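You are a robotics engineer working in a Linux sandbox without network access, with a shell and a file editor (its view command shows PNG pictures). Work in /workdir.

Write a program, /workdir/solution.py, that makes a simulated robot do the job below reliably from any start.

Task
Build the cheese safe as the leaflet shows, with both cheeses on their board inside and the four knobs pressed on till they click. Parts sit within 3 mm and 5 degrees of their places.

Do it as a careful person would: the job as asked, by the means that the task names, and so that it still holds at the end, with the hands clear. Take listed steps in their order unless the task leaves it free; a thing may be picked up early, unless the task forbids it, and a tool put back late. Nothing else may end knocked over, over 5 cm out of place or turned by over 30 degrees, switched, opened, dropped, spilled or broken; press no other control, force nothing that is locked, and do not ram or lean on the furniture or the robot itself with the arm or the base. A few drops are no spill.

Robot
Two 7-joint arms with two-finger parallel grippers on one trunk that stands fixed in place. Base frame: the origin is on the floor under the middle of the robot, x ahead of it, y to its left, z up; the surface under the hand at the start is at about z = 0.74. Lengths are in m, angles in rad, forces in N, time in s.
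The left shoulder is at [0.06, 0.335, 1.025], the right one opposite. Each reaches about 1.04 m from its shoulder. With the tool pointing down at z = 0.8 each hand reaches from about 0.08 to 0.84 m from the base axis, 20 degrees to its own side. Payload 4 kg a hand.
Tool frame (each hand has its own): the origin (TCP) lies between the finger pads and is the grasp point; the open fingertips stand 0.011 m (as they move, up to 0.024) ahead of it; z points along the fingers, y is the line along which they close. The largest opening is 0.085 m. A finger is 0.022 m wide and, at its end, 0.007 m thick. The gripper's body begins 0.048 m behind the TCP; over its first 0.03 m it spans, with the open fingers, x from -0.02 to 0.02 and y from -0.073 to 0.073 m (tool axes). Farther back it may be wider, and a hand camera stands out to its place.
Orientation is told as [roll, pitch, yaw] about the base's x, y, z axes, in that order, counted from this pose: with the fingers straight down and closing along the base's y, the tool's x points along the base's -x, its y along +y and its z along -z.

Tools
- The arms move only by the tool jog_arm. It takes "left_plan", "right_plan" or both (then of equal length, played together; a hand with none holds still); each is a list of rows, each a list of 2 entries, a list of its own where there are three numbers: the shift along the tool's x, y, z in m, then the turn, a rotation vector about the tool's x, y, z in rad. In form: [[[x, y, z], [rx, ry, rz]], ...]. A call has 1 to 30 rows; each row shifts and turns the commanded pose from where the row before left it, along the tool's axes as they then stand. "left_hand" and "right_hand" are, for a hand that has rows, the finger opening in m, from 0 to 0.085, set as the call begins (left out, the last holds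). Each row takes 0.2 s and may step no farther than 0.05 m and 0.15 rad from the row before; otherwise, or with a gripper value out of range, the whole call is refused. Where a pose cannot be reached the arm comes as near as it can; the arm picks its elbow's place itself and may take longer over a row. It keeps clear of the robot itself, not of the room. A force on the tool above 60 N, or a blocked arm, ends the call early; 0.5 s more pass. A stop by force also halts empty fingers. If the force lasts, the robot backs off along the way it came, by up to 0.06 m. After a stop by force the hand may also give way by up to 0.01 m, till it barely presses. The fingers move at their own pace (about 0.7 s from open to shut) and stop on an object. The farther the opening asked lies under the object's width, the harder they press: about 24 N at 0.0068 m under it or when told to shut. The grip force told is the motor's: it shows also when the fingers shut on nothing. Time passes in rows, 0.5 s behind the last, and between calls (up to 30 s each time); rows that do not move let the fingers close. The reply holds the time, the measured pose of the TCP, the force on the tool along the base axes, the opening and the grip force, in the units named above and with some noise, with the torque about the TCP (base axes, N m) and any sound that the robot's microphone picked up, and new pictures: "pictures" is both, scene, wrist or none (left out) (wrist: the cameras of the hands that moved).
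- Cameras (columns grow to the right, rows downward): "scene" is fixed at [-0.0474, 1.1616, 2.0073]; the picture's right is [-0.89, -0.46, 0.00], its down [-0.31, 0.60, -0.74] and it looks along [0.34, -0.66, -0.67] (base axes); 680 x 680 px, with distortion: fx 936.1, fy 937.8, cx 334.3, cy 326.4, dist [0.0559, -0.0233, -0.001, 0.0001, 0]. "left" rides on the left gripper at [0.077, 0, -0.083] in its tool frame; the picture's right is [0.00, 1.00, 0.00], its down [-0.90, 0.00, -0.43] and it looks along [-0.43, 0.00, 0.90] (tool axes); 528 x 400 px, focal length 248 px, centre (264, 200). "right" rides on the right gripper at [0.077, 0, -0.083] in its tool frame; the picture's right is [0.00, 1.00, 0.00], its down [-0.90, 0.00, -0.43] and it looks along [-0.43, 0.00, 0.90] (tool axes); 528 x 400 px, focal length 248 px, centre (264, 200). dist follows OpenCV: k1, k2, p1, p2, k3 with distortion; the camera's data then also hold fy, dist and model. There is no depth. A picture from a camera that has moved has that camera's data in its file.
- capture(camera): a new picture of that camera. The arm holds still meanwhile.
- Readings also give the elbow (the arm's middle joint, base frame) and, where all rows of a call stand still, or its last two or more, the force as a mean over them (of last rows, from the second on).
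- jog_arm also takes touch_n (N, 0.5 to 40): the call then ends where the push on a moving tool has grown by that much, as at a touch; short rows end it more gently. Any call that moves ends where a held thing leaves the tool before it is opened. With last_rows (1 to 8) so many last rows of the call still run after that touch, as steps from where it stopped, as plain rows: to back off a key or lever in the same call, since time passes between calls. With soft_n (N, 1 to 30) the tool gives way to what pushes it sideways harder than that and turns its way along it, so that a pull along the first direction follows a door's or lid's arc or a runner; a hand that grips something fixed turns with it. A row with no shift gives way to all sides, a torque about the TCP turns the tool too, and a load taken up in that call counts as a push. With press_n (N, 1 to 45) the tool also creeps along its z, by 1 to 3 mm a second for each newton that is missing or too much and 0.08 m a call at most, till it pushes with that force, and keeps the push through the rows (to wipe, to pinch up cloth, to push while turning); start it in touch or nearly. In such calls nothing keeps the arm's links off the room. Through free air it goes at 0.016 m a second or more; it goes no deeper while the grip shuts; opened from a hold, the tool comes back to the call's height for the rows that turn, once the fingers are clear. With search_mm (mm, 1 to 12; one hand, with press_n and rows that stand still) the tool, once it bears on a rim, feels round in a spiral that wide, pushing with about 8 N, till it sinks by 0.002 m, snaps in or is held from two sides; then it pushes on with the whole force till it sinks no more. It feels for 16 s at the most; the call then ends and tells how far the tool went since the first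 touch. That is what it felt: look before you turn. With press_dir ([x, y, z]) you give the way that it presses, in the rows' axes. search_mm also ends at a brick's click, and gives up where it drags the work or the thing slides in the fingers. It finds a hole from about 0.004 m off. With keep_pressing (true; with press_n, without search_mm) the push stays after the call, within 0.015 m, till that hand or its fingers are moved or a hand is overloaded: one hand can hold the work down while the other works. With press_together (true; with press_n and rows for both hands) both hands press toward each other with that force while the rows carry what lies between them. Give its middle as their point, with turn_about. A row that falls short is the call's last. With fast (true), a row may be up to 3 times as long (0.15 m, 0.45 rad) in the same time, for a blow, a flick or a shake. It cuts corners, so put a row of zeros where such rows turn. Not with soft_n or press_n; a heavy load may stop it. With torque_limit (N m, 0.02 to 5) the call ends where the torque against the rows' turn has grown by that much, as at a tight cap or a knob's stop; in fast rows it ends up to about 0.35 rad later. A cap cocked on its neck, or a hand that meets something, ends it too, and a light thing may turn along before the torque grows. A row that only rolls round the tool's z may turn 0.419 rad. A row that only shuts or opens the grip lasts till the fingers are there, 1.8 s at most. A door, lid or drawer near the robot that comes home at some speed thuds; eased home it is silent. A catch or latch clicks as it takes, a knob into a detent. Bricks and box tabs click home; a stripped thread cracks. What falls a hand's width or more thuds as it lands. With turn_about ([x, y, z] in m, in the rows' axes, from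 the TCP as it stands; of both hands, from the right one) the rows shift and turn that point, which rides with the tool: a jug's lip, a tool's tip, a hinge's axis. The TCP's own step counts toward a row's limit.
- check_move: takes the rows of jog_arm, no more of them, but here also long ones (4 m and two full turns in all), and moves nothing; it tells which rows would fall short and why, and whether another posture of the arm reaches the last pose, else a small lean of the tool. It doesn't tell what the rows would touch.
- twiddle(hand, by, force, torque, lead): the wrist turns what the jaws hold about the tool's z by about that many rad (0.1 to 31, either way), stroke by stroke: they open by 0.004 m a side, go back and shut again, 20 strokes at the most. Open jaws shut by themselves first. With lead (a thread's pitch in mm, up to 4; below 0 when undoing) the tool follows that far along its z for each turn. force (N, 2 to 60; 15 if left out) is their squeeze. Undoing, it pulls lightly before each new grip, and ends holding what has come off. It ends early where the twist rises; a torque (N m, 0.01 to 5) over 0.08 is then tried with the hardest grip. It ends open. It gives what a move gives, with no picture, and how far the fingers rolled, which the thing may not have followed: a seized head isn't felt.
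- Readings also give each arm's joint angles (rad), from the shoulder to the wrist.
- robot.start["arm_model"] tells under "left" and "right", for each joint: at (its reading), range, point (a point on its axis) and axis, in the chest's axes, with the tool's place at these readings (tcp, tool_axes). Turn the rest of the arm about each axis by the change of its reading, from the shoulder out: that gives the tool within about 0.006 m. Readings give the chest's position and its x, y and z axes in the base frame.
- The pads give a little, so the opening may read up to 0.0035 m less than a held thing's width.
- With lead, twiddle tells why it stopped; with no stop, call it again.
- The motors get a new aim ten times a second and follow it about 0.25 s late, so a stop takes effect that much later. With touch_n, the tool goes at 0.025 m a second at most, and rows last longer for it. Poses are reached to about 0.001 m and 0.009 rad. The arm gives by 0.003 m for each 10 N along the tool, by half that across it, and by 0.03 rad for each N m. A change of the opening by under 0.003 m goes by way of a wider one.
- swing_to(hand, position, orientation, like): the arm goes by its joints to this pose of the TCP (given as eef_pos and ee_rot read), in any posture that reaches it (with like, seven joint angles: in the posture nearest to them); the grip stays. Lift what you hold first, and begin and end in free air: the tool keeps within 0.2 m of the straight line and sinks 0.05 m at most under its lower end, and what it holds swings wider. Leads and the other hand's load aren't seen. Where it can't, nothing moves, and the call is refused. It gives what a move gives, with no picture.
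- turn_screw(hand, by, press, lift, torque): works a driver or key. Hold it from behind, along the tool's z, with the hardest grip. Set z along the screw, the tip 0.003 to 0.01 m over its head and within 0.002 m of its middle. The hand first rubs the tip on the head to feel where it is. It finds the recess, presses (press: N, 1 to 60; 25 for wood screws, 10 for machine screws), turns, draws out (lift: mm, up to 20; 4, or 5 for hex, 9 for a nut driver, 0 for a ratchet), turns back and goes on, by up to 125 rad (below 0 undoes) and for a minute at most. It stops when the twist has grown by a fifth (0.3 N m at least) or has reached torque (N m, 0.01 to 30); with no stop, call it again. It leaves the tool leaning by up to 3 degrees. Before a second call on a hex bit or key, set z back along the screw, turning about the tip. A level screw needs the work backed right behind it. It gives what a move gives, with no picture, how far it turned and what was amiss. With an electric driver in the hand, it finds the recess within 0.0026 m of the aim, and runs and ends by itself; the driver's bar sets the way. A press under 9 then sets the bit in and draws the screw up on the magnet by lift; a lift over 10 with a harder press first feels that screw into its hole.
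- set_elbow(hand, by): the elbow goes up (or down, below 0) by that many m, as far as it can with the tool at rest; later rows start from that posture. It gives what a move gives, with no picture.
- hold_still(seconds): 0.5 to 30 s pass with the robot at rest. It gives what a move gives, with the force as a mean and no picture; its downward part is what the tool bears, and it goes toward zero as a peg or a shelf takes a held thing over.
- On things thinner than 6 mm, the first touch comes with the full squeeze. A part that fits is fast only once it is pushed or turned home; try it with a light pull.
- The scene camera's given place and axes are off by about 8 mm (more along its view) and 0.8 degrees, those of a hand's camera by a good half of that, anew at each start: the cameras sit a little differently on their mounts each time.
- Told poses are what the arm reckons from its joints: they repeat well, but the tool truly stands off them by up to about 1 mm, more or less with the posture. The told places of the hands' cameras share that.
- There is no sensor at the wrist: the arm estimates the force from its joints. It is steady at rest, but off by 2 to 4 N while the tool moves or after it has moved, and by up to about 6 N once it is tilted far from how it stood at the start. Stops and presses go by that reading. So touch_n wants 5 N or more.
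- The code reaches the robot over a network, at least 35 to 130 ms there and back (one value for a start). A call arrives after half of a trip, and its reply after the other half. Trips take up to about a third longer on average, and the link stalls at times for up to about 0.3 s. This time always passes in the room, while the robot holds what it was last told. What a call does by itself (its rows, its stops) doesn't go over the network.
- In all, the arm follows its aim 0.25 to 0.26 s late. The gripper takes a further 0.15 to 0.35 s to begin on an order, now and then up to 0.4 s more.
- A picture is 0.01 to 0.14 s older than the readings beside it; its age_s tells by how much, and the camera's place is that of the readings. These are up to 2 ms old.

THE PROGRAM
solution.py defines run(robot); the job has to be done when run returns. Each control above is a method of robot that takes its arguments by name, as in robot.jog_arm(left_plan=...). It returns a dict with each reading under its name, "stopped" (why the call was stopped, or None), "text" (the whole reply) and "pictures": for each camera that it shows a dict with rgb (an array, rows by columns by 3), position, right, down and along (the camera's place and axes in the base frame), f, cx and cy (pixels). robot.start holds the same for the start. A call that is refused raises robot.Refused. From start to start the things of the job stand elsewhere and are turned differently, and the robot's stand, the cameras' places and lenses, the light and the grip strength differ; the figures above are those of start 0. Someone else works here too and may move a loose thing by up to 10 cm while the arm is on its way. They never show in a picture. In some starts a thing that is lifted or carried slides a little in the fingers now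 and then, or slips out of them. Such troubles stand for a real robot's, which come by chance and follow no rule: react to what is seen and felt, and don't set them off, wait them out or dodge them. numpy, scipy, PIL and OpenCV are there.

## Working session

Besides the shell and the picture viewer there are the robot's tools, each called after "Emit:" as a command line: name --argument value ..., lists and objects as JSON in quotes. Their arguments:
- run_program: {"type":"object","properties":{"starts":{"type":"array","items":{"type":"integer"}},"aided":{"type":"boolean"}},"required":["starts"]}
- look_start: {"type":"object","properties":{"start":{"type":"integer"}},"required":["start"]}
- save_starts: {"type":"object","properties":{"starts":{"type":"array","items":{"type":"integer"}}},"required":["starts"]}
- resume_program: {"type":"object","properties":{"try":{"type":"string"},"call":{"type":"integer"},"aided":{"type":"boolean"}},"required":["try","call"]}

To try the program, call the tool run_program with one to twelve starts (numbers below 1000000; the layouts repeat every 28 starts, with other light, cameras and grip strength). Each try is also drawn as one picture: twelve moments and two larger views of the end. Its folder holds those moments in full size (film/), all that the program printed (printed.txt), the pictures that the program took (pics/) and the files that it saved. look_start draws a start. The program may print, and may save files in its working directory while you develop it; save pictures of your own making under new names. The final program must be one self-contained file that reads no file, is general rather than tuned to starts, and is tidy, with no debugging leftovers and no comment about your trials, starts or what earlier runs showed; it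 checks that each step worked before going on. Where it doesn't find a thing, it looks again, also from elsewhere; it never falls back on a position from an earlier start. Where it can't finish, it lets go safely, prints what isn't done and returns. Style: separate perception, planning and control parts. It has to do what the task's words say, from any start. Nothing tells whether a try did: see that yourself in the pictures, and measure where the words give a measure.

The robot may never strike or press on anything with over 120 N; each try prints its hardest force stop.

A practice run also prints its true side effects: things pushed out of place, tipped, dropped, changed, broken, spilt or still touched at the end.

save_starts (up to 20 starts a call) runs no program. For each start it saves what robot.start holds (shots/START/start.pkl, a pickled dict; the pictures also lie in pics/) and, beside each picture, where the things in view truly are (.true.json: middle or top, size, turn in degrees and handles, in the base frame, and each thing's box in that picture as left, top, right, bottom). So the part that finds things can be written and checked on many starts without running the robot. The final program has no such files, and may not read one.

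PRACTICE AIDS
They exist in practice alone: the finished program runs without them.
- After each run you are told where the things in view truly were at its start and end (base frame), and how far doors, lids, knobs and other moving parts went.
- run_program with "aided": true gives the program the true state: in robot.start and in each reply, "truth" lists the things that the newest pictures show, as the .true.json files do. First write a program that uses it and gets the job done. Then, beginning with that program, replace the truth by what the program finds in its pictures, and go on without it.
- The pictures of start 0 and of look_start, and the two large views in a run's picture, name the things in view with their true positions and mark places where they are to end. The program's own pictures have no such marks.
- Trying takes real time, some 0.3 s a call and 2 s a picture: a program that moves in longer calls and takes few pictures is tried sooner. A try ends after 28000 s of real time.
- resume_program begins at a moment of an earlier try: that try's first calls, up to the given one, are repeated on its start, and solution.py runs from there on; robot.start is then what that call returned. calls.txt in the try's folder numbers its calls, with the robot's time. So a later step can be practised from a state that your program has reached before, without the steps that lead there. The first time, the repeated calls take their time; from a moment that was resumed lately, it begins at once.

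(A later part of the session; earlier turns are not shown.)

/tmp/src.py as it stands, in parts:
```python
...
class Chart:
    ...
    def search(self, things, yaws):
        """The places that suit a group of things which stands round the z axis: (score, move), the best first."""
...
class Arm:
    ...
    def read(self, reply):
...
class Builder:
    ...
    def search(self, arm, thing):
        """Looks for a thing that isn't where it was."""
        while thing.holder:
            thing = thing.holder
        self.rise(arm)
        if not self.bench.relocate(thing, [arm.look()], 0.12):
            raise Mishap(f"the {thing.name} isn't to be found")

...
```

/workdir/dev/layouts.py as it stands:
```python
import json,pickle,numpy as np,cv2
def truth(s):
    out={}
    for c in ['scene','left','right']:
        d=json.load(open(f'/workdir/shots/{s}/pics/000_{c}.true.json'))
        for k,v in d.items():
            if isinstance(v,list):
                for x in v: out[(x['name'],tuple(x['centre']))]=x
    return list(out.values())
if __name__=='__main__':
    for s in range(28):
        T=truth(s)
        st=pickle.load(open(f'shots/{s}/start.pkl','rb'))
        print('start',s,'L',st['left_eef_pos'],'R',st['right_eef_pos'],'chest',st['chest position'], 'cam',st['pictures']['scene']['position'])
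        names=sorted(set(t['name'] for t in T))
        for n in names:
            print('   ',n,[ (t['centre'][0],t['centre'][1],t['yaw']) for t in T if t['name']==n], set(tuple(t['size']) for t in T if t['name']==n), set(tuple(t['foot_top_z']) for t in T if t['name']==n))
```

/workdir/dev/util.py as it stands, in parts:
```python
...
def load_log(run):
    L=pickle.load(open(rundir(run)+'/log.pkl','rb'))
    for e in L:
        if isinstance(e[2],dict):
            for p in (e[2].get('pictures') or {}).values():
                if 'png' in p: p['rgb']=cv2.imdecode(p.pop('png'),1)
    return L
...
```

View /workdir/dev/a.png

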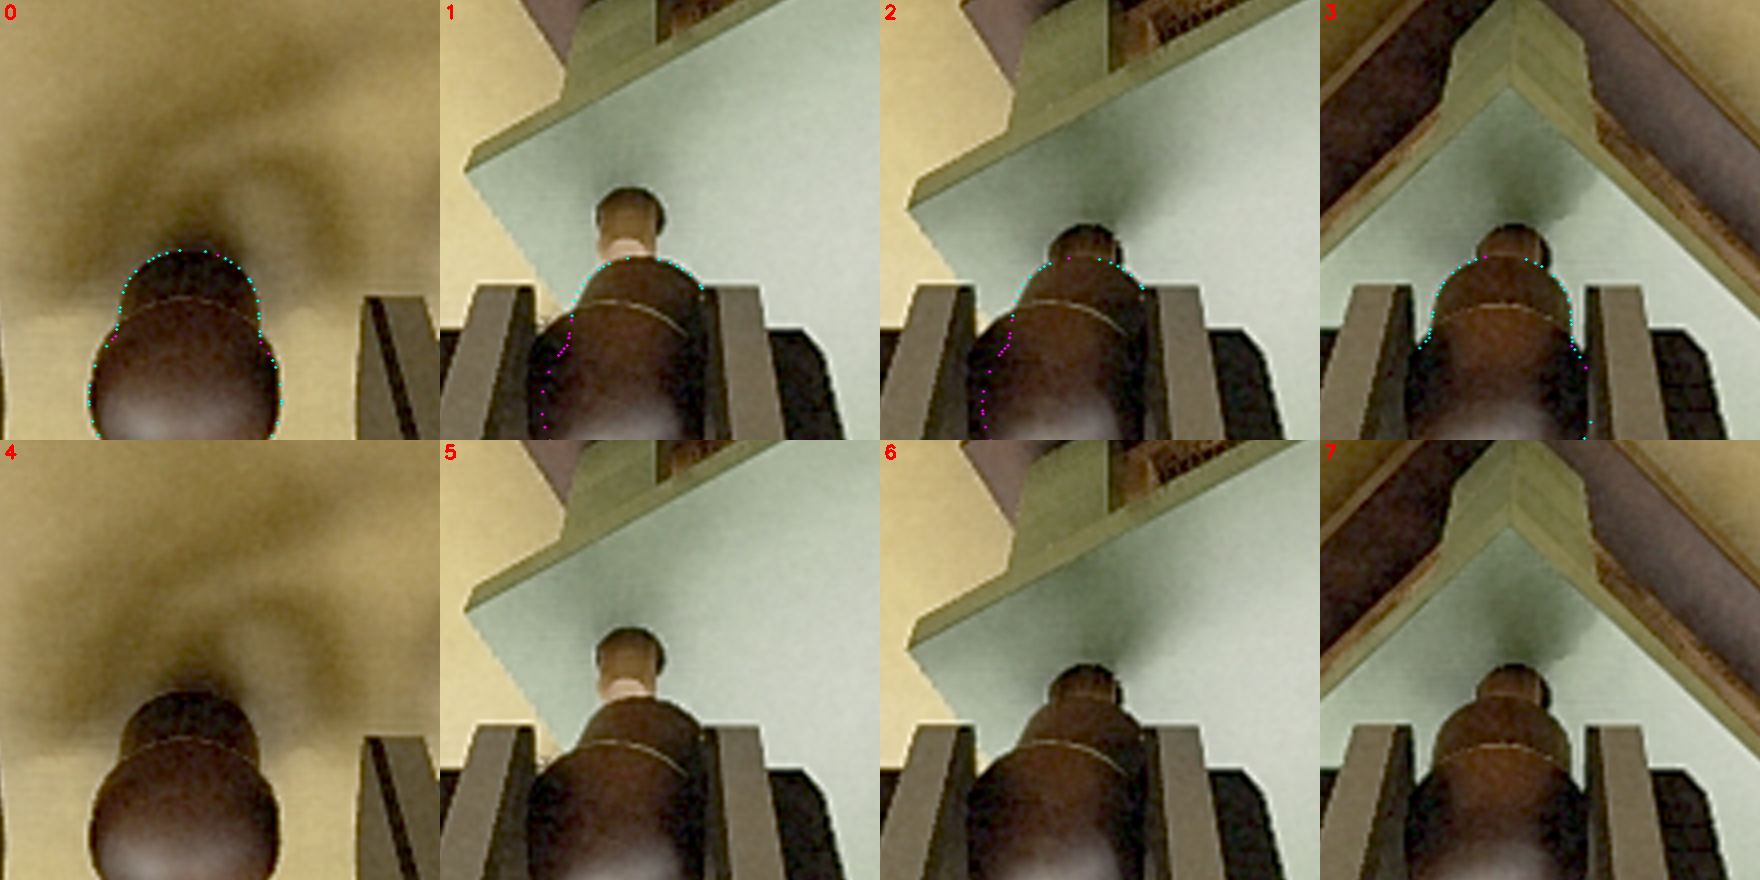

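```bash
cd /workdir/dev; cat > x.py <<'E'
from lib import *
L=load_log('014_start0')
e=[e for e in L if e[3]==182][0]
print({k:v for k,v in e[2].items() if k not in('pictures','text') and not k.startswith(('left','right','chest'))})
print(e[2]['text'][-500:])
import re
for r in ('014_start0','014_start33','014_start39'):
    T=open(f'/workdir/runs/{r}/notes.txt').read().split('PLAN ')[1:]
    for t in T:
        f=[l.split()[1:] for l in t.split('\n') if l.startswith('     fit')]
        f=[re.search(r'fit (.*)\+\d+ (\S+)',l).groups() for l in t.split('\n') if l.startswith('     fit')]
        print(t.split('\n')[0][:28].ljust(28),' '.join(a[0]+a[-1]+b[1:] for a,b in f))
E
OMP_NUM_THREADS=1 python x.py
```

```text
{'stopped': "stopped in row 2 (left hand): the force on the tool changed by as much as was asked; the commanded pose now lies on the row's line, as far along as the tool got", 'time': 467.3, 'heard': 'snap', 'stopped in row 2 (left hand)': "the force on the tool changed by as much as was asked; the commanded pose now lies on the row's line, as far along as the tool got"}
09, 0.03]
right_width: 0.022
right_finger_force: 0.1
right_joint angles: [-0.656, 0.164, -0.002, 1.567, 0.003, 1.412, 0.052]
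right_elbow: [0.111, -0.376, 1.4402]
left joints allow a turn about the tool's z of: [3.491, -3.142]
chest position: [0.0, 0.0001, 1.0247]
chest axes: [[1.0, 0.0, 0.0], [0.0, 1.0, 0.0], [0.0, 0.0, 1.0]]
heard: snap
stopped in row 2 (left hand): the force on the tool changed by as much as was asked; the commanded pose now lies on the row's line, as far along as the tool got
board right pitch 0 cost 0.0 bd.78/83 bd.74/77 bd.79/80 be.77/136 bd.86/80 be.82/122 be.79/236 bd.82/86
cheese right pitch 0 cost 0. ce.62/67 ce.72/77 ce.68/59 be.70/105 bd.95/46 ce.60/59 be.78/107 bd.95/46 be.78/209 ce.77/57
cheese right pitch 15 cost 0 ce.62/46 ce.75/57 ce.67/48 be.76/147 bd.74/42 ce.71/49 be.74/123 bd.74/35 be.79/287 ce.82/42
post right pitch 0 cost 0.03 pk.73/377 pt.70/91 pk.69/197 pt.69/91 pt.59/80 be.76/186 pt.58/80 be.72/190 be.76/393 pt.72/99
post right pitch 0 cost 0.01 pk.73/326 pt.78/98 pk.65/228 pt.65/98 pt.78/79 be.71/327 pt.77/79 be.67/310 be.74/585 pt.73/99
post left pitch 0 cost 0.02  pk.80/321 pt.76/141 pk.72/236 pt.71/142 pt.77/125 be.80/342 pt.79/125 be.80/324 be.80/596 pt.82/134
post left pitch 0 cost 0.01  pk.79/264 pt.83/134 pk.76/253 pt.83/134 pt.75/124 be.83/471 pt.75/124 be.80/423 be.82/805 pt.84/134
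short panel right pitch 0 co pk.62/484 sl.70/95 pk.60/361 sl.74/78 sl.73/64 be.73/793 pt.88/40 pt.73/99 sl.69/67 be.72/782 pt.87/28 pt.77/95 be.70/822 sl.86/95
short panel right pitch 0 co pk.56/346 sl.66/80 pk.61/318 sl.70/79 sl.66/63 be.71/863 pt.80/100 pt.93/41 sl.65/63 be.68/834 pt.67/96 pt.91/29 be.70/884 sl.89/95
long panel right pitch 0 cos pk.64/237 ll.66/99 pk.55/211 ll.65/69 ll.82/61 be.70/852 pt.43/12 pt.82/100 ll.79/62 be.73/817 pt.00/0 pt.81/99 be.69/872 ll.93/64
long panel right pitch 0 cos pk.78/180 ll.69/80 pk.76/161 ll.71/69 ll.82/61 be.62/936 pt.79/96 pt.00/4 ll.75/63 be.64/918 pt.78/91 pt.00/0 be.68/946 ll.93/60
roof left pitch 0 cost 0.00  be.70/1130 pt.83/126 pt.74/131 pt.61/120 pt.77/130 rf.82/191 rf.76/186 rf.75/167 rf.75/166 be.82/222 rf.86/159
knob left pitch 15 cost 0.23 kb.94/39 kb.80/41 kb.88/31 be.77/175 pt.77/23 kb.82/33 be.75/167 pt.81/23 be.65/177 kb.70/26
knob left pitch 0 cost 0.02  kb.93/52 kb.82/57 kb.78/50 be.62/298 pt.74/43 kb.84/46 be.64/282 pt.75/40 be.62/335 kb.89/48
knob left pitch 0 cost 0.04  kb.89/54 kb.84/59 kb.84/39 be.56/411 pt.71/39 kb.80/38 be.54/391 pt.77/35 be.61/445 kb.86/51
knob left pitch 15 cost 0.23 kb.98/38 kb.90/48 kb.85/33 be.73/141 pt.00/0 kb.77/33 be.71/144 pt.00/0 be.75/180 kb.89/32
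board right pitch 0 cost 0.0 bd.78/88 bd.72/83 bd.77/68 be.85/86 bd.79/68 be.82/85 be.83/191 bd.88/88
cheese right pitch 0 cost 0. ce.63/65 ce.79/72 ce.74/56 be.78/162 bd.80/62 ce.75/56 be.81/148 bd.87/36 be.78/290 ce.69/61
cheese right pitch 0 cost 0. ce.64/59 ce.73/72 ce.62/56 be.78/109 bd.95/45 ce.58/53 be.82/112 bd.96/44 be.81/217 ce.67/57
post right pitch 0 cost 0.04 pk.80/340 pt.85/100 pk.73/182 pt.78/99 pt.72/82 be.79/264 pt.73/82 be.81/256 be.77/443 pt.73/98
post right pitch 0 cost 0.01 pk.77/328 pt.83/100 pk.68/197 pt.75/100 pt.85/81 be.76/339 pt.83/81 be.74/334 be.78/533 pt.79/98
post left pitch 0 cost 0.02  pk.80/322 pt.78/135 pk.73/251 pt.69/135 pt.67/123 be.76/191 pt.69/123 be.73/186 be.80/340 pt.81/135
post right pitch 0 cost 0.01 pk.68/264 pt.70/134 pk.72/254 pt.77/135 pt.70/125 be.83/367 pt.65/125 be.81/360 be.79/522 pt.68/134
short panel right pitch 0 co pk.64/495 sl.77/80 pk.58/383 sl.74/78 sl.82/70 be.77/793 pt.67/53 pt.83/102 sl.84/67 be.78/783 pt.74/36 pt.81/93 be.73/893 sl.95/51
short panel right pitch 0 co pk.62/361 sl.75/95 pk.59/298 sl.67/78 sl.88/64 be.73/849 pt.88/102 pt.66/36 sl.86/65 be.72/847 pt.86/98 pt.58/27 be.71/939 sl.98/53
long panel right pitch 0 cos pk.62/256 ll.77/80 pk.55/204 ll.68/63 ll.84/57 be.70/854 pt.00/0 pt.79/99 ll.81/57 be.72/819 pt.00/0 pt.88/97 be.72/877 ll.93/62
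long panel right pitch 0 cos pk.69/201 ll.75/80 pk.67/150 ll.67/63 ll.77/57 be.71/938 pt.81/100 pt.42/11 ll.71/57 be.68/890 pt.74/100 pt.00/0 be.68/960 ll.94/60
roof left pitch 0 cost 0.01  be.67/1047 pt.77/127 pt.76/132 pt.83/128 pt.18/15 rf.87/197 rf.78/208 rf.74/192 rf.75/189 be.80/246 rf.85/172
knob right pitch 0 cost 0.02 kb.89/50 kb.84/54 kb.90/42 be.71/329 pt.71/51 kb.83/45 be.70/300 pt.69/47 be.66/341 kb.86/46
knob left pitch 0 cost 0.02  kb.95/52 kb.82/57 kb.83/45 be.63/364 pt.69/39 kb.72/49 be.61/360 pt.71/36 be.68/378 kb.95/49
knob left pitch 0 cost 0.02  kb.92/52 kb.79/60 kb.75/44 be.60/413 pt.62/42 kb.75/46 be.57/381 pt.63/38 be.64/508 kb.89/53
knob left pitch 0 cost 0.02  kb.04/50 kb.96/37
knob left pitch 0 cost 0.02  kb.94/51 kb.79/59 kb.79/44 be.75/138 pt.00/6 kb.72/41 be.71/104 pt.00/0 be.69/199 kb.92/32
board left pitch 0 cost 0.01 bd.82/88 bd.71/88 bd.82/67 be.86/86 bd.84/67 be.90/84 be.88/192 bd.89/74
cheese right pitch 0 cost 0. ce.70/66 ce.80/77 ce.77/62 be.83/164 bd.92/50 ce.76/65 be.86/162 bd.86/49 be.83/279 ce.67/63
cheese right pitch 0 cost 0. ce.69/66 ce.81/65 ce.69/55 be.78/111 bd.94/46 ce.62/55 be.82/103 bd.96/45 be.80/218 ce.71/60
post right pitch 0 cost 0.01 pk.75/411 pt.75/97 pk.75/282 pt.74/75 pt.87/79 be.76/201 pt.83/80 be.74/195 be.81/397 pt.80/99
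post left pitch 0 cost 0.04  pk.79/354 pt.80/103 pk.75/193 pt.80/99 pt.76/93 be.84/331 pt.79/86 be.82/300 be.83/582 pt.85/103
post right pitch 0 cost 0.01 pk.75/253 pt.80/98 pk.66/194 pt.74/99 pt.83/82 be.81/435 pt.83/82 be.80/421 be.80/755 pt.88/98
post right pitch 0 cost 0.02 pk.74/265 pt.78/135 pk.71/258 pt.77/135 pt.77/127 be.76/472 pt.81/124 be.74/438 be.78/828 pt.80/144
short panel right pitch 0 co pk.67/537 sl.80/131 pk.57/370 sl.71/132 sl.79/119 be.80/805 pt.85/45 pt.82/95 sl.83/103 be.78/802 pt.64/38 pt.83/94 be.75/880 sl.96/94
short panel right pitch 0 co pk.63/372 sl.73/106 pk.66/345 sl.77/131 sl.86/85 be.79/877 pt.85/102 pt.72/49 sl.86/107 be.76/864 pt.80/102 pt.65/37 be.75/969 sl.97/94
long panel right pitch 0 cos pk.63/257 ll.72/99 pk.55/261 ll.71/131 ll.80/80 be.73/882 pt.83/102 pt.63/12 ll.80/84 be.72/858 pt.84/99 pt.00/0 be.72/909 ll.93/69
long panel right pitch 0 cos pk.71/238 ll.76/136 pk.67/195 ll.74/127 ll.77/103 be.71/950 pt.84/14 pt.89/97 ll.79/111 be.70/921 pt.00/0 pt.85/96 be.70/989 ll.93/109
roof left pitch 0 cost 0.01  be.68/1056 pt.74/138 pt.73/137 pt.85/129 pt.18/20 rf.84/203 rf.73/200 rf.75/187 rf.72/192 be.79/250 rf.83/171
knob left pitch 0 cost 0.02  kb.94/50 kb.81/56 kb.53/36 be.69/381 pt.68/48 kb.42/42 be.66/361 pt.63/43 be.70/418 kb.91/47
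knob left pitch 0 cost 0.02  kb.94/50 kb.80/58 kb.83/47 be.67/427 pt.66/56 kb.82/47 be.68/412 pt.65/48 be.69/457 kb.91/49
knob left pitch 5 cost 0.04  kb.88/47 kb.79/56 kb.80/48 be.73/115 pt.00/7 kb.80/49 be.65/102 pt.00/0 be.70/182 kb.92/45
knob right pitch -15 cost 0. kb.88/55 kb.72/59 kb.84/46 be.58/143 pt.64/12 kb.85/46 be.56/103 pt.00/0 be.68/200 kb.88/46
```

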